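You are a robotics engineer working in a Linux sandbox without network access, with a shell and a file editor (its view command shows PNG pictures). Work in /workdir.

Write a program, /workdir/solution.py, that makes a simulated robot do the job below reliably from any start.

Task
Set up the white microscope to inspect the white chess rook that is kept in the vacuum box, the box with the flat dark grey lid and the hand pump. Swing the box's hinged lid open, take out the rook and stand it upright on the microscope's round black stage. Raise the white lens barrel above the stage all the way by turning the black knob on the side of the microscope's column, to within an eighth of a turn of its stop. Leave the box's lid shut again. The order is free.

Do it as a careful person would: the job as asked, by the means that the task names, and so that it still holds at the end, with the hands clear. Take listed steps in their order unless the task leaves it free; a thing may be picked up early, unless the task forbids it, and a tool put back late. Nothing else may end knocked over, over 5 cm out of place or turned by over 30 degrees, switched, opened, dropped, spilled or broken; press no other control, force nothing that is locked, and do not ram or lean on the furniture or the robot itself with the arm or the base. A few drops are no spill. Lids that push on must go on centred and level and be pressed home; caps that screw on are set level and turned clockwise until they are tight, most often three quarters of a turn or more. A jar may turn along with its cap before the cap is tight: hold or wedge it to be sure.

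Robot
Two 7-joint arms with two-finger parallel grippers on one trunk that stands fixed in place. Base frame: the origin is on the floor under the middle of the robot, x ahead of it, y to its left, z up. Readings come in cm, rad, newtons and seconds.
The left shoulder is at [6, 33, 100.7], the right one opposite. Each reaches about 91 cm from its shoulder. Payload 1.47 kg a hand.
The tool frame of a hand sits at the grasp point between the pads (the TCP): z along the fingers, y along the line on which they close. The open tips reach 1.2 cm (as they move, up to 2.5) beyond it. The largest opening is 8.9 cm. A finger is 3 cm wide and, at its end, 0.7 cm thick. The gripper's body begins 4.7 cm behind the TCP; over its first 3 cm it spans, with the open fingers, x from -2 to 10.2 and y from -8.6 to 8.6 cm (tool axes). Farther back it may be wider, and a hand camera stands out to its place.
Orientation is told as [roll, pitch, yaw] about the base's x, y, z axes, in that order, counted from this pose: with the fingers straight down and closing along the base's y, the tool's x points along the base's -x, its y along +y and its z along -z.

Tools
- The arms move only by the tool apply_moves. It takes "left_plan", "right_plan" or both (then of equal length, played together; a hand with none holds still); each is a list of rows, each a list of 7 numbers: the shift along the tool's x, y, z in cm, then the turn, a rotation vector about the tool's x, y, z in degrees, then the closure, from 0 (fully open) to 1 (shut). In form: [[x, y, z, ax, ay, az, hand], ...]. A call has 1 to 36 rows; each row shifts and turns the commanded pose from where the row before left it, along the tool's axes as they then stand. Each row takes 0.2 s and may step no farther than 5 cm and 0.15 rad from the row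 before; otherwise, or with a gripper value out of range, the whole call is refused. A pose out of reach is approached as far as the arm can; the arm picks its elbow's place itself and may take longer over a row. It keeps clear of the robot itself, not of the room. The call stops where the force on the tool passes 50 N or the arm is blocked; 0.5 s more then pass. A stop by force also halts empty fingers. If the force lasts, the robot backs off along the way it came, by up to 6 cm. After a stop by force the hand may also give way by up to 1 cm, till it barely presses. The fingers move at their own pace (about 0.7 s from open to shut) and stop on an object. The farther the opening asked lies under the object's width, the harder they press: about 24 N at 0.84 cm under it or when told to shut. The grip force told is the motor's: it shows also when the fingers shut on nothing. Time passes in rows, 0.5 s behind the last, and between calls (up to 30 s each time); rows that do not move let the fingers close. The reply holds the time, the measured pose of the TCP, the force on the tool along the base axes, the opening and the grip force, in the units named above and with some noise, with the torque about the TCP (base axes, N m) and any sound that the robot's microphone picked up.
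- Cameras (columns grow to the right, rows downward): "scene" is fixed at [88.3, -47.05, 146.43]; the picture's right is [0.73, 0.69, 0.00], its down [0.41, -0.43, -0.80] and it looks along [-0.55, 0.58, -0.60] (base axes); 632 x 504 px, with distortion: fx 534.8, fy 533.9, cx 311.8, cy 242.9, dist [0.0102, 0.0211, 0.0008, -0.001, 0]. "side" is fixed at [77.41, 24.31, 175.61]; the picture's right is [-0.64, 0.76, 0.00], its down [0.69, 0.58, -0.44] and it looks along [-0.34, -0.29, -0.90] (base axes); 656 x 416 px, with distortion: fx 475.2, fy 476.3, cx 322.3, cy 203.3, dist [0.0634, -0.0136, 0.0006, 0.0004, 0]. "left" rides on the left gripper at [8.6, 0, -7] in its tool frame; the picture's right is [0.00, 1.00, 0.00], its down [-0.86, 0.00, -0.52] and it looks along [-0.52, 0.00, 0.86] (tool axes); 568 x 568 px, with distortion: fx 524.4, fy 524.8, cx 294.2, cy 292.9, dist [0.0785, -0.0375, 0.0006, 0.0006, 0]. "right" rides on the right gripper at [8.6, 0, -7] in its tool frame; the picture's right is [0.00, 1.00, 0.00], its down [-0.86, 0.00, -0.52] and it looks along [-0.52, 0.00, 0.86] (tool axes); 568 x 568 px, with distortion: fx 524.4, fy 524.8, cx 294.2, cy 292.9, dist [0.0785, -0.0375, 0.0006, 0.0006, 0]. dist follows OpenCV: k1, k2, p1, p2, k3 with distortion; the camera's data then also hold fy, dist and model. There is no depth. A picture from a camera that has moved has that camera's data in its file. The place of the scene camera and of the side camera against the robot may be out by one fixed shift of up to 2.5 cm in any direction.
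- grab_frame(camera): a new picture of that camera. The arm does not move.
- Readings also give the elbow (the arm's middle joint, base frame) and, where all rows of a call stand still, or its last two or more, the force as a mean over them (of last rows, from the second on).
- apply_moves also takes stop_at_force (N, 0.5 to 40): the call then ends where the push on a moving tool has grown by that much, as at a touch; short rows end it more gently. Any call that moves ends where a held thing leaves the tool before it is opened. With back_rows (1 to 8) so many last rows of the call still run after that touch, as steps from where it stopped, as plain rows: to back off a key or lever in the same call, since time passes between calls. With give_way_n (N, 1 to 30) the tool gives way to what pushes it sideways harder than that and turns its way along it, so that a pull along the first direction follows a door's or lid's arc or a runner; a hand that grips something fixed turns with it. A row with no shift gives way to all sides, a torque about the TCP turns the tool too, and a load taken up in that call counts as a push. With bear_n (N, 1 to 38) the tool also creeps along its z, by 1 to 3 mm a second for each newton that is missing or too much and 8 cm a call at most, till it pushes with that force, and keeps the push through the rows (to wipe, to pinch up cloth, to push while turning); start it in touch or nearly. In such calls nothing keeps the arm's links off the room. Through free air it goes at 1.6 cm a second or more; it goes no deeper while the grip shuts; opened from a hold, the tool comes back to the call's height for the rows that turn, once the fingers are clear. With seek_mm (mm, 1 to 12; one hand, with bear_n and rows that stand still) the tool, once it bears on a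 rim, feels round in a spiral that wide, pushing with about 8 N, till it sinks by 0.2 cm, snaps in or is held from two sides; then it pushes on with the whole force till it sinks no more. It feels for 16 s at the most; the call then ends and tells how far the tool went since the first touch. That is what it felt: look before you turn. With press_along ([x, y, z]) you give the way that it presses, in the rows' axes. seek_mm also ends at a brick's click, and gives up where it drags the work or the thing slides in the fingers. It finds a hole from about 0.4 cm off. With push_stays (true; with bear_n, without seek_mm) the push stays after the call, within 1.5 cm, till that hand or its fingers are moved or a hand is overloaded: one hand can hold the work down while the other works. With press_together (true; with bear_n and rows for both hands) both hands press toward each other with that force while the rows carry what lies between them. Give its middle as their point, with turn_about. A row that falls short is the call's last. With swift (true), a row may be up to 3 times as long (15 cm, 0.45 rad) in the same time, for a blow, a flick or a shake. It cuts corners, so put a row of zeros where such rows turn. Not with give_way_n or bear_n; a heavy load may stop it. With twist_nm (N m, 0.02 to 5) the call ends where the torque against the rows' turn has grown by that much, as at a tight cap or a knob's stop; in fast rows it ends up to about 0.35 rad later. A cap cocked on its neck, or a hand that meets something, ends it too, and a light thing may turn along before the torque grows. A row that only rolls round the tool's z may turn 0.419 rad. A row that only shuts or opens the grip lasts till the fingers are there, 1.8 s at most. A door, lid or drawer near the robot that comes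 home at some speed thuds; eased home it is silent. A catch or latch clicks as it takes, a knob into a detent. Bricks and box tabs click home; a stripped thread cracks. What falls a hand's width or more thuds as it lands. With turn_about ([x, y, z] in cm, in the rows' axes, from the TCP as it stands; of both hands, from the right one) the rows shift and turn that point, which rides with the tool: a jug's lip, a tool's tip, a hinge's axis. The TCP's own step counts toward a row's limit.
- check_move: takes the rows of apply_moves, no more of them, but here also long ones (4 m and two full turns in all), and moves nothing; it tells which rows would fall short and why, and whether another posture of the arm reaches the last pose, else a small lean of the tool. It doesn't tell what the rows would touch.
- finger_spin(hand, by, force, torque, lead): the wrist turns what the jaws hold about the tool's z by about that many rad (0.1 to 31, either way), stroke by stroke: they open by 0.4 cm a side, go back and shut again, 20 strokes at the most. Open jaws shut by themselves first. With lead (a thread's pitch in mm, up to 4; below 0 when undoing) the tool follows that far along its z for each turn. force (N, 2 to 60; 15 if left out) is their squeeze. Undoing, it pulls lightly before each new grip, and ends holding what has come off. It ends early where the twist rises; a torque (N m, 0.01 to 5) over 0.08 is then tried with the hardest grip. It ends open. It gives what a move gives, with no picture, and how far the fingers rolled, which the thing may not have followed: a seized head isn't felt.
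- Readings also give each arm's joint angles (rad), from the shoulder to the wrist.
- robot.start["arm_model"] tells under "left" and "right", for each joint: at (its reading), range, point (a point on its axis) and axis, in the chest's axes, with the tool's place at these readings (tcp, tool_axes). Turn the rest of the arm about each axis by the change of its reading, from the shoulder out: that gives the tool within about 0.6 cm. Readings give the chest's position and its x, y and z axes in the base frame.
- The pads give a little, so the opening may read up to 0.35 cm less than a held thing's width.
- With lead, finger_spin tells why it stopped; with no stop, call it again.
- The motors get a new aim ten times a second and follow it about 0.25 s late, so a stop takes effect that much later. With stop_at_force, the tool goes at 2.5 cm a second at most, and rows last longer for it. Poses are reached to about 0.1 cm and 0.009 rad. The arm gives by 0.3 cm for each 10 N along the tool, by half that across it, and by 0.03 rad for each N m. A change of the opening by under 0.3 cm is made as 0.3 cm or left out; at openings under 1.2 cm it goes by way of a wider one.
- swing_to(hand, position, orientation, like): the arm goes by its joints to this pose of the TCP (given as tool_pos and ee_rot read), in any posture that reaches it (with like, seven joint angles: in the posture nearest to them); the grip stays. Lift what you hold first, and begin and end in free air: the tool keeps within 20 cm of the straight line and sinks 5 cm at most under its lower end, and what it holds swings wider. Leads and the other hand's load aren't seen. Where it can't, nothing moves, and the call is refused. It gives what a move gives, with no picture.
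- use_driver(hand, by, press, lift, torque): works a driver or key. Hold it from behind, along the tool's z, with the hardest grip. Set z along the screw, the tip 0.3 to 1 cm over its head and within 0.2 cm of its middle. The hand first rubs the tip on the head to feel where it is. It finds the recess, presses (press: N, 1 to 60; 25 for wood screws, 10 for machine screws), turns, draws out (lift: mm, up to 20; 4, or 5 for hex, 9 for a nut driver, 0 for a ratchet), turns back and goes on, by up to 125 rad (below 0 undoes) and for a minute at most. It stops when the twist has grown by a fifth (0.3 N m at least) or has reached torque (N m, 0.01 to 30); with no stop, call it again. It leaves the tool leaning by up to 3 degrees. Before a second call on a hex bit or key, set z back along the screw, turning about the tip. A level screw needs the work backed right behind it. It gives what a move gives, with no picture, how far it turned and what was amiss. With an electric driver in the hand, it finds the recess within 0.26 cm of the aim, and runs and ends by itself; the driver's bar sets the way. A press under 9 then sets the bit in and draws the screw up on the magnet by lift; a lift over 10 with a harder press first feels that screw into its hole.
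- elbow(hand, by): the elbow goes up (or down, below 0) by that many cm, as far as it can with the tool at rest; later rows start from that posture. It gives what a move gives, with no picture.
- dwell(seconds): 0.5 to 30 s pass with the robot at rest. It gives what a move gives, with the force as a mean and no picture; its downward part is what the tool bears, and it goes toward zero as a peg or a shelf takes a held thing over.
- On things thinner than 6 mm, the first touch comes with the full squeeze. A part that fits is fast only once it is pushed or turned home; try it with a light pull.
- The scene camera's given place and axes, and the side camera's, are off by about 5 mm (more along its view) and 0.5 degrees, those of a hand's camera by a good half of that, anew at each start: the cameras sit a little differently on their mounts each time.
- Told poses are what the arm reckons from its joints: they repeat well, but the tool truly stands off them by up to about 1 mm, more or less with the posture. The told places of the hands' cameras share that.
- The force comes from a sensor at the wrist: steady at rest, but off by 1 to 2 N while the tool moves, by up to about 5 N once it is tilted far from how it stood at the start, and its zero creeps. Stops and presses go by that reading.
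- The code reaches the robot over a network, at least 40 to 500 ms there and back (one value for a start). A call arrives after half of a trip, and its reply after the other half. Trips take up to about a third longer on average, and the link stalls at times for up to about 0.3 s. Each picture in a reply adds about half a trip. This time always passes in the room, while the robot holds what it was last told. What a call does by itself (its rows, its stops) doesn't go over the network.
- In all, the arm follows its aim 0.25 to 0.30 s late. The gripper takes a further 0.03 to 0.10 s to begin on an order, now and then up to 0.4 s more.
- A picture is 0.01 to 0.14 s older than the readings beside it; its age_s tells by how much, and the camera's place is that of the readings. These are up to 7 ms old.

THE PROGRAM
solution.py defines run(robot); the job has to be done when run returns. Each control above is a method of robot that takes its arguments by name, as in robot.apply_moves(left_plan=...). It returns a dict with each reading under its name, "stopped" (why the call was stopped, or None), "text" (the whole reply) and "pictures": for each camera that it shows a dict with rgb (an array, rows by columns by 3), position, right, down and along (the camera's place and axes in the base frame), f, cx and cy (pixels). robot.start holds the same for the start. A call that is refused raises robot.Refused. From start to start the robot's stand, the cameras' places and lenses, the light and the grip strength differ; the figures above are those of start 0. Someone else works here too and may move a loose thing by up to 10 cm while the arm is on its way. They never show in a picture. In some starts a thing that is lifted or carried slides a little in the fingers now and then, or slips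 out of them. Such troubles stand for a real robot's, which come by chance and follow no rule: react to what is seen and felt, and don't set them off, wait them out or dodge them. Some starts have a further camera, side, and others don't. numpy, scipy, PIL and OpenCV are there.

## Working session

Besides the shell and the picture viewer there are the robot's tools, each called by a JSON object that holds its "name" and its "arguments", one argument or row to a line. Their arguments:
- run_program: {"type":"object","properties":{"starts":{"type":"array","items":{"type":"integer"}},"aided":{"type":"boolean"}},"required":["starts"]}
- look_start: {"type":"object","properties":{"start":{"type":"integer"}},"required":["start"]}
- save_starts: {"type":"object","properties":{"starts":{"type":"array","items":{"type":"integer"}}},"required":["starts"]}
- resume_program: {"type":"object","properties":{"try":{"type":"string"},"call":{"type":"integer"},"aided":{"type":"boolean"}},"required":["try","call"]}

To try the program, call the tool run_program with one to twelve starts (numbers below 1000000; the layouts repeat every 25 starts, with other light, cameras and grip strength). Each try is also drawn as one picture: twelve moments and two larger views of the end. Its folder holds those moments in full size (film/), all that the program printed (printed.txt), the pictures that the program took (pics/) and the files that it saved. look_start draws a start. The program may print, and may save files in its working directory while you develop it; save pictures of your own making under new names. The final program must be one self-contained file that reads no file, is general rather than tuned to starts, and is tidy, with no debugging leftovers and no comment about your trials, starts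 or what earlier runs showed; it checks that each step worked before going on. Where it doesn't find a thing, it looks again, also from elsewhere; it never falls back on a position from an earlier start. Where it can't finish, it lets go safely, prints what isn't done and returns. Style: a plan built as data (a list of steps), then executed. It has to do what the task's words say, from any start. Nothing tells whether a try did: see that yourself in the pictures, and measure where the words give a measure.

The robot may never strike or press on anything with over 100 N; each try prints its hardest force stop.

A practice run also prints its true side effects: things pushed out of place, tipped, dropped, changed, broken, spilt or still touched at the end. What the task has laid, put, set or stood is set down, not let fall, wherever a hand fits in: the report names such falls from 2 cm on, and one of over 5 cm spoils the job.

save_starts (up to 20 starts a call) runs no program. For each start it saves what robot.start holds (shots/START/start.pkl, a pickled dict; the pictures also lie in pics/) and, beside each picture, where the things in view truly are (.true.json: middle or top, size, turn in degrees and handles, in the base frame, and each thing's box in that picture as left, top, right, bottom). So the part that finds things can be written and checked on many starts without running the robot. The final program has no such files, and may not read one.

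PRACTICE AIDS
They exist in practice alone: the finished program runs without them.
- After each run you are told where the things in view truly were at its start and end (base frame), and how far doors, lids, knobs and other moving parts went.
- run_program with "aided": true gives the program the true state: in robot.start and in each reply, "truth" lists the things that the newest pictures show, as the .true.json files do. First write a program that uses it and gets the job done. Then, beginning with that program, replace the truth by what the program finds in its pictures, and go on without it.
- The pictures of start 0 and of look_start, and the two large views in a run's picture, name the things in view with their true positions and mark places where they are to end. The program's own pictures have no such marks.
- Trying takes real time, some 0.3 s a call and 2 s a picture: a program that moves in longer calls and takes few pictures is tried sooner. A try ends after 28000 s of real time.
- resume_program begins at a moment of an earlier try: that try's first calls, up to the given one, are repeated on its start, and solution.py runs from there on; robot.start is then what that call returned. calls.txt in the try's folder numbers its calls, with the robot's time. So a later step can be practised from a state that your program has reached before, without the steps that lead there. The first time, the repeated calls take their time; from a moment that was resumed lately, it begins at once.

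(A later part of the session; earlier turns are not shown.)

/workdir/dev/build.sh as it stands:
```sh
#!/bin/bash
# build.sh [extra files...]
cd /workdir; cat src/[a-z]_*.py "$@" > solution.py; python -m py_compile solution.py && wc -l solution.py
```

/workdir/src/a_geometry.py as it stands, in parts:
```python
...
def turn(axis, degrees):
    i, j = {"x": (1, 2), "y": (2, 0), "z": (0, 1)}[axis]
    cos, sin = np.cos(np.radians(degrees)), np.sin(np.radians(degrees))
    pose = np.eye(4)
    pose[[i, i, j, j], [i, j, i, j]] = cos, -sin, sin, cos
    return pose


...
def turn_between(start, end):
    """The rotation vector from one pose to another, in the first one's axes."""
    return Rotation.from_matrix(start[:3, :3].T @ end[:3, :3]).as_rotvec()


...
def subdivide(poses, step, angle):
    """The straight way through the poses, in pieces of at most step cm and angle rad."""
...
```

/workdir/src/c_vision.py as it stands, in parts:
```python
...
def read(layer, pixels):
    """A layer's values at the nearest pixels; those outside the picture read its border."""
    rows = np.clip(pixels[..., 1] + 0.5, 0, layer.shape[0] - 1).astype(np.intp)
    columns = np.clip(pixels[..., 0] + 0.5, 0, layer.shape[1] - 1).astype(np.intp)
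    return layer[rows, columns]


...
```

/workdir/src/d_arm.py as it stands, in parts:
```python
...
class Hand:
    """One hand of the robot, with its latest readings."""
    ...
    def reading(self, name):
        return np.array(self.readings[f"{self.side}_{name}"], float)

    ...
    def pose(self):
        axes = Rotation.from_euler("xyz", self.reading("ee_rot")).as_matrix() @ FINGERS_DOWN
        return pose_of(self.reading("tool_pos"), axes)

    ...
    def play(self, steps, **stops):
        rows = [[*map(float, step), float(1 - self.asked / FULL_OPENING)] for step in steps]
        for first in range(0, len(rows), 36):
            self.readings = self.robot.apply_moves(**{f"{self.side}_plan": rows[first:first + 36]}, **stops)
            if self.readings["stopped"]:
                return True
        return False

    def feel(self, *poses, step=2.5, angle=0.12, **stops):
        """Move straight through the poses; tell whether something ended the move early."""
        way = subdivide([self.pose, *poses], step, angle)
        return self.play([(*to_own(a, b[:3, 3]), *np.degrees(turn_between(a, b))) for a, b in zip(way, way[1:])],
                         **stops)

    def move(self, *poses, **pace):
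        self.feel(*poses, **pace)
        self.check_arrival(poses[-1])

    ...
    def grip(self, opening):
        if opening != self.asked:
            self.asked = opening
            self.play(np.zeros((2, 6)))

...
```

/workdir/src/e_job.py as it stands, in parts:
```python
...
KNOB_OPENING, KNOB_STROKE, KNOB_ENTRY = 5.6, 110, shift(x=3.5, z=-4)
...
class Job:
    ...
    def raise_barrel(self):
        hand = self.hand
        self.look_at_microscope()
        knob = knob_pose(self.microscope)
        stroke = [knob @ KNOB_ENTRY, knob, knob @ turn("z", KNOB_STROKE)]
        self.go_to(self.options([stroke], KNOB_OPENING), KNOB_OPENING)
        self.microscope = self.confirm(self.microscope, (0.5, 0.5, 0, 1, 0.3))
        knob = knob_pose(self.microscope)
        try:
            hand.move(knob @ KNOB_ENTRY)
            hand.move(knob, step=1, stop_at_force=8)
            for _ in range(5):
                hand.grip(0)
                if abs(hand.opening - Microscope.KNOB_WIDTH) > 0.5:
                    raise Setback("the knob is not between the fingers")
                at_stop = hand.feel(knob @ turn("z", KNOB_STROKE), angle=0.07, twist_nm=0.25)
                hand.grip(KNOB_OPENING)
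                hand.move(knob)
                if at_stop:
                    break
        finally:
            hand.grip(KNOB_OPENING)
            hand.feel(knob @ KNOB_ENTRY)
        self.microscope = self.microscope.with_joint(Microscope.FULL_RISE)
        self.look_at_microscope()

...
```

{"name": "run_program", "arguments": {
  "starts": [4,5,6,7,8,9],
  "aided": true
}}

```text
start 4: the program ran to its end; ended at 236 s after 119 calls; force stops 0; side effects: none; picture: runs/013_start4/film.png
truly, at the start (base frame, cm): vacuum box lid middle [58.8, -27.5, 84.7], turned to -0.0 degrees (shut 0.0, open 100.0); microscope stage top [47.5, 20.0, 77.0], turned -90.0 degrees; microscope focus knob middle [58.0, 15.3, 89.0], turned to 300.0 degrees (shut 0.0, open 300.0); microscope head middle [49.2, 20.0, 88.6], slid to 3.6 (shut 0.0, open 3.7); microscope middle [49.0, 20.0, 92.7], turned -90.0 degrees; microscope power switch middle [39.9, 12.8, 78.3], turned to -24.0 degrees (shut -24.0, open 24.0)
truly, at the end (base frame, cm): vacuum box lid middle [58.8, -27.5, 84.7], turned to -0.0 degrees (shut 0.0, open 100.0); resin rook middle [47.7, 20.0, 79.6], turned -30.0 degrees; microscope stage top [47.6, 20.0, 77.0], turned -90.0 degrees; microscope focus knob middle [58.1, 15.4, 89.0], turned to 2.4 degrees (shut 0.0, open 300.0); microscope head middle [49.3, 20.0, 92.2], slid to 0.03 (shut 0.0, open 3.7); microscope middle [49.1, 20.0, 92.7], turned -90.0 degrees; microscope cord middle [65.4, 10.9, 74.9]; microscope power switch middle [40.1, 12.7, 78.3], turned to -24.0 degrees (shut -24.0, open 24.0); microscope plug middle [75.0, 12.0, 75.3], turned -90.0 degrees; insert press power switch middle [83.4, -7.8, 79.5], turned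 to -24.0 degrees (shut -24.0, open 24.0); white test lead middle [65.1, 27.4, 74.3]; insert press handle middle [90.3, -1.0, 95.7], slid to -0.0 (shut 0.0, open 6.2); green test lead middle [72.1, 27.4, 74.3]; vacuum box middle [59.1, -31.0, 80.5], turned -90.0 degrees; insert press middle [91.0, -1.0, 88.5], turned -90.0 degrees; white lead first plug middle [67.2, 39.8, 74.6], turned 0.0 degrees
truly, parts that move: vacuum box lid turns from 0 (shut) to 100 (open) degrees: -0 at the start, -0 to 100 on the way, -0 at the end; microscope focus knob turns from 0 (shut) to 300 (open) degrees: 300 at the start, 2.4 to 300 on the way, 2.4 at the end; microscope head slides from 0 (shut) to 37 (open) mm: 36 at the start, 0.3 to 36 on the way, 0.3 at the end; microscope power switch turns from -24 (shut) to 24 (open) degrees: -24 at the start, -24 to -24 on the way, -24 at the end; insert press power switch turns from -24 (shut) to 24 (open) degrees: -24 at the start, -24 to -24 on the way, -24 at the end; insert press handle slides from 0 (shut) to 62 (open) mm: -0 at the start, -0 to -0 on the way, -0 at the end; white lead first plug latch tab turns from 0 (shut) to 7 (open) degrees: -0 at the start, -0 to -0 on the way, -0 at the end; green lead first plug latch tab turns from 0 (shut) to 7 (open) degrees: -0 at the start, -0 to -0 on the way, -0 at the end
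Done: the barrel is up, the rook stands on the stage and the lid is shut.

start 5: the program ran to its end; ended at 257 s after 118 calls; force stops 0; side effects: none; picture: runs/013_start5/film.png
truly, at the start (base frame, cm): vacuum box lid middle [58.8, -27.5, 84.7], turned to -0.0 degrees (shut 0.0, open 100.0); resin rook middle [59.0, -27.5, 78.2], turned -90.0 degrees; microscope stage top [47.5, 20.0, 77.0], turned -90.0 degrees; microscope focus knob middle [58.0, 15.3, 89.0], turned to 300.0 degrees (shut 0.0, open 300.0); microscope head middle [49.2, 20.0, 88.6], slid to 3.6 (shut 0.0, open 3.7); microscope power switch middle [39.9, 12.8, 78.3], turned to -24.0 degrees (shut -24.0, open 24.0)
truly, at the end (base frame, cm): vacuum box lid middle [58.9, -27.5, 84.7], turned to -0.0 degrees (shut 0.0, open 100.0); resin rook middle [47.6, 20.1, 79.6], turned -30.0 degrees; microscope stage top [47.5, 20.0, 77.0], turned -90.0 degrees; microscope focus knob middle [58.0, 15.3, 89.0], turned to 1.6 degrees (shut 0.0, open 300.0); microscope head middle [49.2, 20.0, 92.2], slid to 0.02 (shut 0.0, open 3.7); microscope middle [49.0, 20.0, 92.7], turned -90.0 degrees; microscope power switch middle [39.9, 12.8, 78.3], turned to -24.0 degrees (shut -24.0, open 24.0); microscope cord middle [65.4, 10.8, 74.9]; microscope plug middle [75.0, 12.0, 75.3], turned -90.0 degrees; insert press power switch middle [83.4, -7.8, 79.5], turned to -24.0 degrees (shut -24.0, open 24.0); white test lead middle [65.1, 27.4, 74.3]; insert press handle middle [90.3, -1.0, 95.7], slid to -0.0 (shut 0.0, open 6.2); green test lead middle [72.1, 27.4, 74.3]; vacuum box middle [59.1, -31.0, 80.5], turned -90.0 degrees; insert press middle [91.0, -1.0, 88.5], turned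 -90.0 degrees
truly, parts that move: vacuum box lid turns from 0 (shut) to 100 (open) degrees: -0 at the start, -0 to 100 on the way, -0 at the end; microscope focus knob turns from 0 (shut) to 300 (open) degrees: 300 at the start, 1.6 to 300 on the way, 1.6 at the end; microscope head slides from 0 (shut) to 37 (open) mm: 36 at the start, 0.2 to 36 on the way, 0.2 at the end; microscope power switch turns from -24 (shut) to 24 (open) degrees: -24 at the start, -24 to -24 on the way, -24 at the end; insert press power switch turns from -24 (shut) to 24 (open) degrees: -24 at the start, -24 to -24 on the way, -24 at the end; insert press handle slides from 0 (shut) to 62 (open) mm: -0 at the start, -0 to -0 on the way, -0 at the end; white lead first plug latch tab turns from 0 (shut) to 7 (open) degrees: -0 at the start, -0 to -0 on the way, -0 at the end; white lead second plug latch tab turns from 0 (shut) to 7 (open) degrees: -0 at the start, -0 to -0 on the way, -0 at the end
Done: the barrel is up, the rook stands on the stage and the lid is shut.

start 6: the program ran to its end; ended at 232 s after 123 calls; force stops 0; side effects: none; picture: runs/013_start6/film.png
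truly, at the start (base frame, cm): vacuum box lid middle [63.8, -17.5, 84.7], turned to -0.0 degrees (shut 0.0, open 100.0); resin rook middle [64.0, -17.5, 78.2], turned -90.0 degrees; microscope stage top [52.5, 30.0, 77.0], turned -90.0 degrees; microscope focus knob middle [63.0, 25.3, 89.0], turned to 300.0 degrees (shut 0.0, open 300.0); microscope head middle [54.2, 30.0, 88.6], slid to 3.6 (shut 0.0, open 3.7); microscope power switch middle [44.9, 22.8, 78.3], turned to -24.0 degrees (shut -24.0, open 24.0)
truly, at the end (base frame, cm): vacuum box lid middle [63.8, -17.5, 84.7], turned to -0.0 degrees (shut 0.0, open 100.0); resin rook middle [52.3, 29.8, 79.6], turned -60.0 degrees; microscope stage top [52.5, 30.0, 77.0], turned -90.0 degrees; microscope focus knob middle [63.0, 25.3, 89.0], turned to 2.8 degrees (shut 0.0, open 300.0); microscope head middle [54.2, 30.0, 92.2], slid to 0.03 (shut 0.0, open 3.7); microscope middle [54.0, 30.0, 92.7], turned -90.0 degrees; microscope power switch middle [44.9, 22.8, 78.3], turned to -24.0 degrees (shut -24.0, open 24.0); microscope cord middle [70.4, 20.8, 74.9]; microscope plug middle [80.0, 22.0, 75.3], turned -90.0 degrees; insert press power switch middle [88.4, 2.2, 79.5], turned to -24.0 degrees (shut -24.0, open 24.0); white test lead middle [70.1, 37.4, 74.3]; insert press handle middle [95.3, 9.0, 95.7], slid to -0.0 (shut 0.0, open 6.2); green test lead middle [77.1, 37.4, 74.3]; vacuum box middle [64.1, -21.0, 80.5], turned -90.0 degrees; insert press middle [96.0, 9.0, 88.5], turned -90.0 degrees
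truly, parts that move: vacuum box lid turns from 0 (shut) to 100 (open) degrees: -0 at the start, -0 to 99.6 on the way, -0 at the end; microscope focus knob turns from 0 (shut) to 300 (open) degrees: 300 at the start, 2.8 to 300 on the way, 2.8 at the end; microscope head slides from 0 (shut) to 37 (open) mm: 36 at the start, 0.3 to 36 on the way, 0.3 at the end; microscope power switch turns from -24 (shut) to 24 (open) degrees: -24 at the start, -24 to -24 on the way, -24 at the end; insert press power switch turns from -24 (shut) to 24 (open) degrees: -24 at the start, -24 to -24 on the way, -24 at the end; insert press handle slides from 0 (shut) to 62 (open) mm: -0 at the start, -0 to -0 on the way, -0 at the end; white lead first plug latch tab turns from 0 (shut) to 7 (open) degrees: -0 at the start, -0 to -0 on the way, -0 at the end; green lead first plug latch tab turns from 0 (shut) to 7 (open) degrees: -0 at the start, -0 to -0 on the way, -0 at the end
Done: the barrel is up, the rook stands on the stage and the lid is shut.

start 7: the program ran to its end; ended at 236 s after 116 calls; force stops 0; side effects: none; picture: runs/013_start7/film.png
truly, at the start (base frame, cm): vacuum box lid middle [63.8, -22.5, 84.7], turned to -0.0 degrees (shut 0.0, open 100.0); resin rook middle [64.0, -22.5, 78.2], turned -90.0 degrees; microscope stage top [52.5, 25.0, 77.0], turned -90.0 degrees; microscope focus knob middle [63.0, 20.3, 89.0], turned to 300.0 degrees (shut 0.0, open 300.0); microscope head middle [54.2, 25.0, 88.6], slid to 3.6 (shut 0.0, open 3.7); microscope power switch middle [44.9, 17.8, 78.3], turned to -24.0 degrees (shut -24.0, open 24.0)
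truly, at the end (base frame, cm): vacuum box lid middle [63.8, -22.5, 84.7], turned to -0.0 degrees (shut 0.0, open 100.0); resin rook middle [52.5, 24.9, 79.6], turned -36.0 degrees; microscope stage top [52.5, 25.0, 77.0], turned -90.0 degrees; microscope focus knob middle [63.0, 20.3, 89.0], turned to 2.0 degrees (shut 0.0, open 300.0); microscope head middle [54.2, 25.0, 92.2], slid to 0.02 (shut 0.0, open 3.7); microscope middle [54.0, 25.0, 92.7], turned -90.0 degrees; microscope power switch middle [44.9, 17.8, 78.3], turned to -24.0 degrees (shut -24.0, open 24.0); microscope cord middle [70.4, 15.8, 74.9]; microscope plug middle [80.0, 17.0, 75.3], turned -90.0 degrees; insert press power switch middle [88.4, -2.8, 79.5], turned to -24.0 degrees (shut -24.0, open 24.0); white test lead middle [70.1, 32.4, 74.3]; insert press handle middle [95.3, 4.0, 95.7], slid to -0.0 (shut 0.0, open 6.2); green test lead middle [77.1, 32.4, 74.3]; vacuum box middle [64.0, -26.0, 80.5], turned -90.0 degrees; insert press middle [96.0, 4.0, 88.5], turned -90.0 degrees; white lead first plug middle [72.2, 44.8, 74.6], turned 0.0 degrees
truly, parts that move: vacuum box lid turns from 0 (shut) to 100 (open) degrees: -0 at the start, -0 to 99.3 on the way, -0 at the end; microscope focus knob turns from 0 (shut) to 300 (open) degrees: 300 at the start, 2 to 300 on the way, 2 at the end; microscope head slides from 0 (shut) to 37 (open) mm: 36 at the start, 0.2 to 36 on the way, 0.2 at the end; microscope power switch turns from -24 (shut) to 24 (open) degrees: -24 at the start, -24 to -24 on the way, -24 at the end; insert press power switch turns from -24 (shut) to 24 (open) degrees: -24 at the start, -24 to -24 on the way, -24 at the end; insert press handle slides from 0 (shut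) to 62 (open) mm: -0 at the start, -0 to -0 on the way, -0 at the end; white lead first plug latch tab turns from 0 (shut) to 7 (open) degrees: -0 at the start, -0 to -0 on the way, -0 at the end; white lead second plug latch tab turns from 0 (shut) to 7 (open) degrees: -0 at the start, -0 to -0 on the way, -0 at the end
Done: the barrel is up, the rook stands on the stage and the lid is shut.

start 8: the program ran to its end; ended at 284 s after 131 calls; force stops 0; side effects: none; picture: runs/013_start8/film.png
truly, at the start (base frame, cm): vacuum box lid middle [58.8, -22.5, 84.7], turned to -0.0 degrees (shut 0.0, open 100.0); resin rook middle [59.0, -22.5, 78.2], turned -90.0 degrees; microscope stage top [47.5, 25.0, 77.0], turned -90.0 degrees; microscope focus knob middle [58.0, 20.3, 89.0], turned to 300.0 degrees (shut 0.0, open 300.0); microscope head middle [49.2, 25.0, 88.6], slid to 3.6 (shut 0.0, open 3.7); microscope middle [49.0, 25.0, 92.7], turned -90.0 degrees; microscope power switch middle [39.9, 17.8, 78.3], turned to -24.0 degrees (shut -24.0, open 24.0)
truly, at the end (base frame, cm): vacuum box lid middle [58.8, -22.5, 84.7], turned to -0.0 degrees (shut 0.0, open 100.0); resin rook middle [47.7, 25.1, 79.6], turned -35.0 degrees; microscope stage top [47.6, 25.0, 77.0], turned -90.0 degrees; microscope focus knob middle [58.1, 20.4, 89.0], turned to 3.9 degrees (shut 0.0, open 300.0); microscope head middle [49.3, 25.0, 92.2], slid to 0.05 (shut 0.0, open 3.7); microscope middle [49.1, 25.0, 92.7], turned -90.0 degrees; microscope cord middle [65.4, 15.9, 74.9]; microscope power switch middle [40.1, 17.7, 78.3], turned to -24.0 degrees (shut -24.0, open 24.0); microscope plug middle [75.0, 17.0, 75.3], turned -90.0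 degrees; insert press power switch middle [83.4, -2.8, 79.5], turned to -24.0 degrees (shut -24.0, open 24.0); white test lead middle [65.1, 32.4, 74.3]; insert press handle middle [90.3, 4.0, 95.7], slid to -0.0 (shut 0.0, open 6.2); green test lead middle [72.1, 32.4, 74.3]; vacuum box middle [59.0, -26.0, 80.5], turned -90.0 degrees; insert press middle [91.0, 4.0, 88.5], turned -90.0 degrees; white lead first plug middle [67.2, 44.8, 74.6], turned 0.0 degrees
truly, parts that move: vacuum box lid turns from 0 (shut) to 100 (open) degrees: -0 at the start, -0 to 100 on the way, -0 at the end; microscope focus knob turns from 0 (shut) to 300 (open) degrees: 300 at the start, 3.8 to 300 on the way, 3.9 at the end; microscope head slides from 0 (shut) to 37 (open) mm: 36 at the start, 0.5 to 36 on the way, 0.5 at the end; microscope power switch turns from -24 (shut) to 24 (open) degrees: -24 at the start, -24 to -24 on the way, -24 at the end; insert press power switch turns from -24 (shut) to 24 (open) degrees: -24 at the start, -24 to -24 on the way, -24 at the end; insert press handle slides from 0 (shut) to 62 (open) mm: -0 at the start, -0 to -0 on the way, -0 at the end; white lead first plug latch tab turns from 0 (shut) to 7 (open) degrees: -0 at the start, -0 to -0 on the way, -0 at the end; white lead second plug latch tab turns from 0 (shut) to 7 (open) degrees: -0 at the start, -0 to -0 on the way, -0 at the end
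Could not take the rook from above: the rook is not between the fingers.
Done: the barrel is up, the rook stands on the stage and the lid is shut.

start 9: the program ran to its end; ended at 268 s after 129 calls; force stops 0; side effects: none; picture: runs/013_start9/film.png
truly, at the start (base frame, cm): vacuum box lid middle [63.8, -22.5, 84.7], turned to -0.0 degrees (shut 0.0, open 100.0); resin rook middle [64.0, -22.5, 78.2], turned -90.0 degrees; microscope stage top [52.5, 25.0, 77.0], turned -90.0 degrees; microscope focus knob middle [63.0, 20.3, 89.0], turned to 300.0 degrees (shut 0.0, open 300.0); microscope head middle [54.2, 25.0, 88.6], slid to 3.6 (shut 0.0, open 3.7); microscope power switch middle [44.9, 17.8, 78.3], turned to -24.0 degrees (shut -24.0, open 24.0); microscope middle [54.0, 25.0, 92.7], turned -90.0 degrees
truly, at the end (base frame, cm): vacuum box lid middle [63.8, -22.5, 84.7], turned to -0.0 degrees (shut 0.0, open 100.0); resin rook middle [52.6, 24.9, 79.6], turned -41.0 degrees; microscope stage top [52.5, 25.0, 77.0], turned -90.0 degrees; microscope focus knob middle [63.0, 20.3, 89.0], turned to 1.5 degrees (shut 0.0, open 300.0); microscope head middle [54.2, 25.0, 92.2], slid to 0.02 (shut 0.0, open 3.7); microscope middle [54.0, 25.0, 92.7], turned -90.0 degrees; microscope cord middle [70.4, 15.9, 74.9]; microscope power switch middle [45.0, 17.8, 78.3], turned to -24.0 degrees (shut -24.0, open 24.0); microscope plug middle [80.0, 17.0, 75.3], turned -90.0 degrees; insert press power switch middle [88.4, -2.8, 79.5], turned to -24.0 degrees (shut -24.0, open 24.0); white test lead middle [70.1, 32.4, 74.3]; insert press handle middle [95.3, 4.0, 95.7], slid to -0.0 (shut 0.0, open 6.2); green test lead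 middle [77.1, 32.4, 74.3]; vacuum box middle [64.1, -26.0, 80.5], turned -90.0 degrees; insert press middle [96.0, 4.0, 88.5], turned -90.0 degrees; white lead first plug middle [72.2, 44.8, 74.6], turned 0.0 degrees
truly, parts that move: vacuum box lid turns from 0 (shut) to 100 (open) degrees: -0 at the start, -0 to 100 on the way, -0 at the end; microscope focus knob turns from 0 (shut) to 300 (open) degrees: 300 at the start, 1.4 to 300 on the way, 1.5 at the end; microscope head slides from 0 (shut) to 37 (open) mm: 36 at the start, 0.2 to 36 on the way, 0.2 at the end; microscope power switch turns from -24 (shut) to 24 (open) degrees: -24 at the start, -24 to -24 on the way, -24 at the end; insert press power switch turns from -24 (shut) to 24 (open) degrees: -24 at the start, -24 to -24 on the way, -24 at the end; insert press handle slides from 0 (shut) to 62 (open) mm: -0 at the start, -0 to -0 on the way, -0 at the end; white lead first plug latch tab turns from 0 (shut) to 7 (open) degrees: -0 at the start, -0 to -0 on the way, -0 at the end; white lead second plug latch tab turns from 0 (shut) to 7 (open) degrees: -0 at the start, -0 to -0 on the way, -0 at the end
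Could not take the rook from above: the rook is not between the fingers.
Done: the barrel is up, the rook stands on the stage and the lid is shut.
```

```bash
cd /workdir; python dev/summ.py 013; for s in 8 9; do grep " rook " runs/013_start$s/moves.txt | grep "  v" | cut -c1-130| head -4; done; grep -A26 ">> raise the barrel" runs/013_start8/moves.txt | cut -c1-190
```

```text
013_start4 mic 0.92 [0.1, 0.2, 0.1, 0.5, 0.0] box 0.79 [0.2, 0.4, 0.1, 0.5, 1.7] inhand [0.1, 0.0, 0.3, 1.0] cpu 37
    rook .99/.83 .94/.85 .88/.84 .90/.93 .77/.76 .73/.75
013_start5 mic 0.87 [0.0, 0.2, 0.0, 0.2, 0.0] box 0.83 [0.1, 0.2, 0.0, 0.3, 1.9] inhand [0.3, 0.1, 0.2, 1.0] cpu 39
    rook .98/.84 .94/.82 .89/.82 .92/.92 .81/.83 .72/.70(e0.3)
013_start6 mic 0.91 [0.1, 0.2, 0.0, 0.2, 0.0] box 0.74 [0.3, 0.3, 0.0, 0.3, 1.3] inhand [0.2, 0.1, 0.1, 1.0] cpu 39
    rook .99/.82 .94/.84 .93/.85 .90/.91 .74/.75 .73/.74
013_start7 mic 0.93 [0.0, 0.1, 0.0, 0.1, 0.0] box 0.76 [0.1, 0.2, 0.0, 0.4, 1.5] inhand [0.1, 0.0, 0.2, 1.0] cpu 39
    rook .98/.80 .93/.88 .86/.84 .93/.92 .80/.78 .72/.77
013_start8 mic 0.89 [0.0, 0.1, 0.1, 0.3, 0.0] box 0.79 [0.3, 0.2, 0.1, 0.5, 1.7] inhand [0.1, 0.1, 0.2, 1.0] cpu 48
    rook .99/.83 .95/.86 .97/.80 .95/.86 .92/.81 .91/.92 .76/.76 .76/.81
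013_start9 mic 0.91 [0.1, 0.2, 0.0, 0.2, 0.0] box 0.73 [0.2, 0.3, 0.0, 0.4, 1.4] inhand [0.1, 0.0, 0.1, 1.0] cpu 47
    rook .98/.84 .94/.84 .95/.82 .94/.82 .89/.81 .92/.93 .77/.78 .73/.73
   v12 rook [ 59.22 -22.53  78.1    0.     0.  ] score 0.99 0.83 true [ 59.  -22.5  78.2 -90.    0. ]
   v13 rook [ 59.17 -22.58  78.1    0.     0.  ] score 0.95 0.86 true [ 59.  -22.5  78.2 -90.    0. ]
   v14 rook [ 57.3  -17.67  78.1    0.     0.  ] score 0.97 0.80 true [ 57.2 -17.6  78.2 -89.    0. ]
   v15 rook [ 57.25 -17.64  78.1    0.     0.  ] score 0.95 0.86 true [ 57.2 -17.6  78.2 -89.    0. ]
   v12 rook [ 64.17 -22.56  78.19   0.     0.  ] score 0.98 0.84 true [ 64.1 -22.5  78.2 -90.    0. ]
   v13 rook [ 64.11 -22.49  78.19   0.     0.  ] score 0.94 0.84 true [ 64.1 -22.5  78.2 -90.    0. ]
   v14 rook [ 61.08 -27.27  78.19   0.     0.  ] score 0.95 0.82 true [ 61.1 -27.2  78.2 -94.    0. ]
   v15 rook [ 61.1  -27.24  78.19   0.     0.  ] score 0.94 0.82 true [ 61.1 -27.2  78.2 -94.    0. ]
>> raise the barrel
swing dq0.01 t21 p[54.13  6.22 93.76] w8.89 F[-0.4  1.5  0.7] q[ 0.29  0.58  0.02  1.85  1.65  1.39 -2.43] armroom 4.5  
   v06 mic agree 0.95 err [ 0.04  0.04 -0.1   0.01  0.02]
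play2  t23 p[54.09  6.24 93.74] w5.62 F[-0.2  1.2  0.8] q[ 0.29  0.58  0.02  1.85  1.65  1.39 -2.43] armroom 4.5  
swing dq0.03 t24 p[56.45 10.62 93.22] w5.62 F[0.  1.  0.8] q[ 0.33  0.67  0.07  1.75  1.76  1.3  -2.44] armroom 4.4  
swing dq0.03 t26 p[58.03 15.03 92.42] w5.62 F[0.3 1.  0.6] q[ 0.41  0.76  0.07  1.65  1.89  1.24 -2.47] armroom 2.7  
   v07 mic agree 0.93 err [ 0.04  0.02 -0.1   0.07  0.  ]
play1  t27 p[58.09 15.1  92.42] w5.62 F[0.2 1.  0.5] q[ 0.41  0.76  0.07  1.64  1.89  1.23 -2.46] armroom 2.8  
play6 {'stop_at_force': 8} t30 p[58.1  18.99 88.86] w5.62 F[-0.1  1.   0.6] q[ 0.45  0.89  0.09  1.52  1.92  1.19 -2.5 ] armroom 1.3  
play2  t32 p[57.98 18.99 88.87] w4.02 F[-2.6  1.7  0.7] q[ 0.45  0.89  0.1   1.52  1.92  1.19 -2.5 ] armroom 1.4  
play28 {'twist_nm': 0.25} t38 p[57.89 19.01 89.02] w4.02 F[-6.3 -1.4  2.3] q[ 0.35  0.91  0.23  1.51  1.85  1.12 -0.6 ] armroom 1.2  
play2  t40 p[57.89 19.   89.01] w5.58 F[-0.1  1.1  0.7] q[ 0.35  0.9   0.23  1.51  1.85  1.12 -0.6 ] armroom 1.3  
play16  t44 p[58.23 18.97 88.77] w5.58 F[0.  1.1 0.6] q[ 0.45  0.89  0.11  1.51  1.92  1.17 -2.5 ] armroom 1.3  
play2  t46 p[57.99 19.   88.67] w3.86 F[-2.9 -1.2  0.6] q[ 0.45  0.89  0.11  1.52  1.92  1.17 -2.5 ] armroom 1.3  
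play28 {'twist_nm': 0.25} t52 p[57.75 19.05 89.07] w3.86 F[-9.8 -4.1  3.3] q[ 0.35  0.9   0.25  1.51  1.84  1.12 -0.6 ] armroom 1.5  
play2  t54 p[57.75 19.05 89.07] w5.66 F[0.1 1.1 0.7] q[ 0.35  0.9   0.25  1.51  1.84  1.12 -0.6 ] armroom 1.4  
play16  t58 p[58.54 19.02 88.92] w5.66 F[0.  1.2 0.7] q[ 0.44  0.9   0.12  1.5   1.92  1.16 -2.5 ] armroom 1.4  
play2  t60 p[58.05 19.04 88.79] w4.02 F[-9.1 -3.8  1.2] q[ 0.44  0.9   0.12  1.51  1.91  1.17 -2.5 ] armroom 1.4  
play28 {'twist_nm': 0.25} t66 p[58.05 19.08 88.99] w4.02 F[1.5 1.7 0.7] q[ 0.36  0.9   0.22  1.51  1.85  1.11 -1.  ] armroom 1.5 stopped in row 24 (right hand): the torque grew by the amount
play2  t67 p[57.94 19.13 88.99] w5.58 F[-0.1  0.9  0.6] q[ 0.36  0.9   0.23  1.51  1.86  1.11 -1.01] armroom 1.5  
play13  t70 p[58.06 19.   88.93] w5.58 F[-0.1  1.2  0.6] q[ 0.41  0.9   0.15  1.51  1.89  1.16 -2.5 ] armroom 1.4  
play3  t72 p[57.98 14.96 92.32] w5.58 F[-0.6  1.3  0.3] q[ 0.35  0.76  0.14  1.65  1.86  1.2  -2.48] armroom 2.6  
swing dq0.01 t73 p[56.3  10.64 93.16] w5.58 F[-0.4  1.4  0.2] q[ 0.3   0.67  0.11  1.76  1.75  1.28 -2.46] armroom 4.4  
swing dq0.01 t74 p[54.09  6.26 93.78] w5.58 F[-0.7  1.5  1. ] q[ 0.25  0.58  0.07  1.85  1.63  1.36 -2.44] armroom 4.5  
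play2  t76 p[54.1   6.18 93.77] w8.89 F[-0.3  1.4  0.8] q[ 0.25  0.58  0.07  1.85  1.62  1.36 -2.43] armroom 4.6  
   v08 mic agree 0.96 err [ 0.04  0.01 -0.1   0.32  0.01]
cpu 0.8
```

```bash
cd /workdir; sed -n 18,30p runs/013_start8/calls.txt | tr '\n' ';'
cat > /tmp/t.py <<'E'

def run(robot):
    np.set_printoptions(suppress=True,precision=2)
    hand=Hand(robot,'right'); hand.asked=5.6
    p0=hand.pose
    def show(w): print(w,hand.pose[:3,3],np.degrees(turn_between(p0,hand.pose)),hand.reading('ft_force'),'w %.2f'%hand.opening,(hand.readings.get('stopped') or '')[:30])
    show('start')
    hand.play([(0,0,0,0,0,110/16)]*16); show('free fwd')
    hand.play([(0,0,0,0,0,-110/16)]*16); show('free back')
    for k in range(3):
        hand.grip(0); show('grip')
        hand.play([(0,0,0,0,0,110/28)]*28,twist_nm=.25); show('fwd')
        hand.grip(5.6); show('open')
        hand.play([(0,0,0,0,0,0)]*3); show('still')
        a=np.degrees(turn_between(p0,hand.pose))[2]
        hand.play([(0,0,0,0,0,-a/16)]*16); show('back')
E
dev/build.sh /tmp/t.py
```

```text
18 25.9 s grab_frame;19 27.2 s apply_moves;20 30.1 s apply_moves;21 31.7 s apply_moves;22 38.2 s apply_moves;23 40.1 s apply_moves;24 44.1 s apply_moves;25 46.0 s apply_moves;26 52.4 s apply_moves;27 54.2 s apply_moves;28 58.2 s apply_moves;29 60.1 s apply_moves;30 65.6 s apply_moves;1234 solution.py
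```

{"name": "resume_program", "arguments": {
  "try": "013_start8",
  "call": 20,
  "aided": true
}}

```text
start 8: the program ran to its end; ended at 81 s after 17 calls; force stops 0; side effects: none; picture: runs/014_start8/film.png
truly, at the start (base frame, cm): vacuum box lid middle [58.8, -22.5, 84.7], turned to -0.0 degrees (shut 0.0, open 100.0); resin rook middle [59.0, -22.5, 78.2], turned -90.0 degrees; microscope stage top [47.5, 25.0, 77.0], turned -90.0 degrees; microscope focus knob middle [58.0, 20.3, 89.0], turned to 300.0 degrees (shut 0.0, open 300.0); microscope head middle [49.2, 25.0, 88.6], slid to 3.6 (shut 0.0, open 3.7); microscope middle [49.0, 25.0, 92.7], turned -90.0 degrees; microscope power switch middle [39.9, 17.8, 78.3], turned to -24.0 degrees (shut -24.0, open 24.0)
truly, at the end (base frame, cm): vacuum box lid middle [58.8, -22.5, 84.7], turned to -0.0 degrees (shut 0.0, open 100.0); resin rook middle [59.0, -22.5, 78.2], turned -90.0 degrees; microscope stage top [47.5, 25.0, 77.0], turned -90.0 degrees; microscope focus knob middle [58.0, 20.3, 89.0], turned to 2.1 degrees (shut 0.0, open 300.0); microscope head middle [49.2, 25.0, 92.2], slid to 0.03 (shut 0.0, open 3.7); microscope middle [49.0, 25.0, 92.7], turned -90.0 degrees; microscope cord middle [65.4, 15.9, 74.9]; white test lead middle [65.1, 32.4, 74.3]; microscope power switch middle [40.0, 17.8, 78.3], turned to -24.0 degrees (shut -24.0, open 24.0); microscope plug middle [75.0, 17.0, 75.3], turned -90.0 degrees; green test lead middle [72.1, 32.4, 74.3]; white lead first plug middle [67.2, 44.8, 74.6], turned 0.0 degrees; white lead first plug latch tab middle [67.2, 45.0, 75.3], turned to -0.0 degrees (shut 0.0, open 7.0); white lead second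 plug middle [63.2, 47.3, 74.6], turned 0.0 degrees; white lead second plug latch tab middle [63.2, 47.5, 75.3], turned to -0.0 degrees (shut 0.0, open 7.0); green lead first plug middle [74.2, 44.8, 74.6], turned 0.0 degrees
truly, parts that move: vacuum box lid turns from 0 (shut) to 100 (open) degrees: -0 at the start, -0 to -0 on the way, -0 at the end; microscope focus knob turns from 0 (shut) to 300 (open) degrees: 300 at the start, 1.9 to 300 on the way, 2.1 at the end; microscope head slides from 0 (shut) to 37 (open) mm: 36 at the start, 0.2 to 36 on the way, 0.3 at the end; microscope power switch turns from -24 (shut) to 24 (open) degrees: -24 at the start, -24 to -24 on the way, -24 at the end; insert press power switch turns from -24 (shut) to 24 (open) degrees: -24 at the start, -24 to -24 on the way, -24 at the end; insert press handle slides from 0 (shut) to 62 (open) mm: -0 at the start, -0 to -0 on the way, -0 at the end; white lead first plug latch tab turns from 0 (shut) to 7 (open) degrees: -0 at the start, -0 to -0 on the way, -0 at the end; white lead second plug latch tab turns from 0 (shut) to 7 (open) degrees: -0 at the start, -0 to -0 on the way, -0 at the end
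start [58.09 18.97 88.88] [0. 0. 0.] [-0.1  1.   0.6] w 5.62 
free fwd [58.05 19.04 88.92] [  0.33   0.29 110.33] [0.  0.9 0.7] w 5.62 
free back [58.07 18.94 88.85] [ 0.11  0.17 -0.25] [0.  1.1 0.6] w 5.62 
grip [58.01 18.98 88.93] [ 0.17  0.28 -0.19] [-2.2 -0.4  0.9] w 4.02 
fwd [57.98 19.   88.98] [  0.53   0.01 109.93] [-3.1  1.   3. ] w 4.02 
open [58.04 18.96 88.89] [ -0.14   0.19 110.21] [0.  1.  0.6] w 5.58 
still [58.05 18.96 88.9 ] [ -0.14   0.19 110.21] [0.  0.9 0.6] w 5.58 
back [58.06 19.   88.91] [-0.    0.02  0.12] [-0.2  1.1  0.9] w 5.58 
grip [58.02 19.   88.89] [0.11 0.06 0.01] [-0.3  1.   0.6] w 3.94 
fwd [57.95 19.01 89.01] [  0.49  -0.15 109.81] [-3.3  1.2  2.4] w 3.94 
open [58.04 19.03 88.88] [  0.09   0.41 109.93] [-0.1  1.   0.5] w 5.62 
still [58.04 19.03 88.89] [  0.09   0.41 109.93] [0.  1.  0.6] w 5.62 
back [58.03 19.   88.88] [-0.    0.15  0.08] [0.  1.1 0.4] w 5.62 
grip [58.01 18.98 88.87] [-0.    0.19  0.14] [-0.9  1.1  0.7] w 3.98 
fwd [57.96 19.01 88.98] [ 0.56 -0.08 82.25] [-0.3  1.5  0.6] w 3.98 stopped in row 23 (right hand)
open [57.96 19.01 88.97] [ 0.41 -0.12 82.02] [0.1 1.1 0.6] w 5.66 
still [57.96 19.01 88.98] [ 0.41 -0.12 82.02] [-0.1  1.1  0.6] w 5.66 
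back [57.91 19.04 88.93] [ 0.46  0.07 -0.16] [-0.1  1.3  0.8] w 5.66
```

```bash
cd /workdir; grep " rook " runs/012_start3/moves.txt | grep "  v" | cut -c1-130| head -2; python - <<'E'
s=open('src/e_job.py').read()
def rep(a,b):
    global s
    assert s.count(a)==1,a
    s=s.replace(a,b)
rep('''                at_stop = hand.feel(knob @ turn("z", KNOB_STROKE), angle=0.07, twist_nm=0.25)
                hand.grip(KNOB_OPENING)
                hand.move(knob)
''','''                at_stop = hand.roll(KNOB_STROKE, step=4, twist_nm=0.25)
                hand.grip(KNOB_OPENING)
                hand.roll(np.degrees(turn_between(hand.pose, knob)[2]), step=10)
''')
open('src/e_job.py','w').write(s)
s=open('src/d_arm.py').read()
rep('''    def feel(self, *poses, step=2.5, angle=0.12, **stops):
        """Move straight through the poses; tell whether something ended the move early."""
        way = subdivide([self.pose, *poses], step, angle)
''','''    def roll(self, degrees, step, **stops):
        """Turn about the fingers' own direction; tell whether something ended the turn early."""
        count = int(abs(degrees) / step) + 1
        return self.play([(0, 0, 0, 0, 0, degrees / count)] * count, **stops)

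    def feel(self, *poses, step=2.5, **stops):
        """Move straight through the poses; tell whether something ended the move early."""
        way = subdivide([self.pose, *poses], step, 0.12)
''')
open('src/d_arm.py','w').write(s)
E
dev/build.sh dev/devlog.py
```

```text
   v12 rook [ 64.14 -17.57  78.2    0.     0.  ] score 0.99 0.83 true [ 64.  -17.5  78.2 -90.    0. ]
   v13 rook [ 64.06 -17.58  78.2    0.     0.  ] score 0.94 0.85 true [ 64.  -17.5  78.2 -90.    0. ]
1286 solution.py
```

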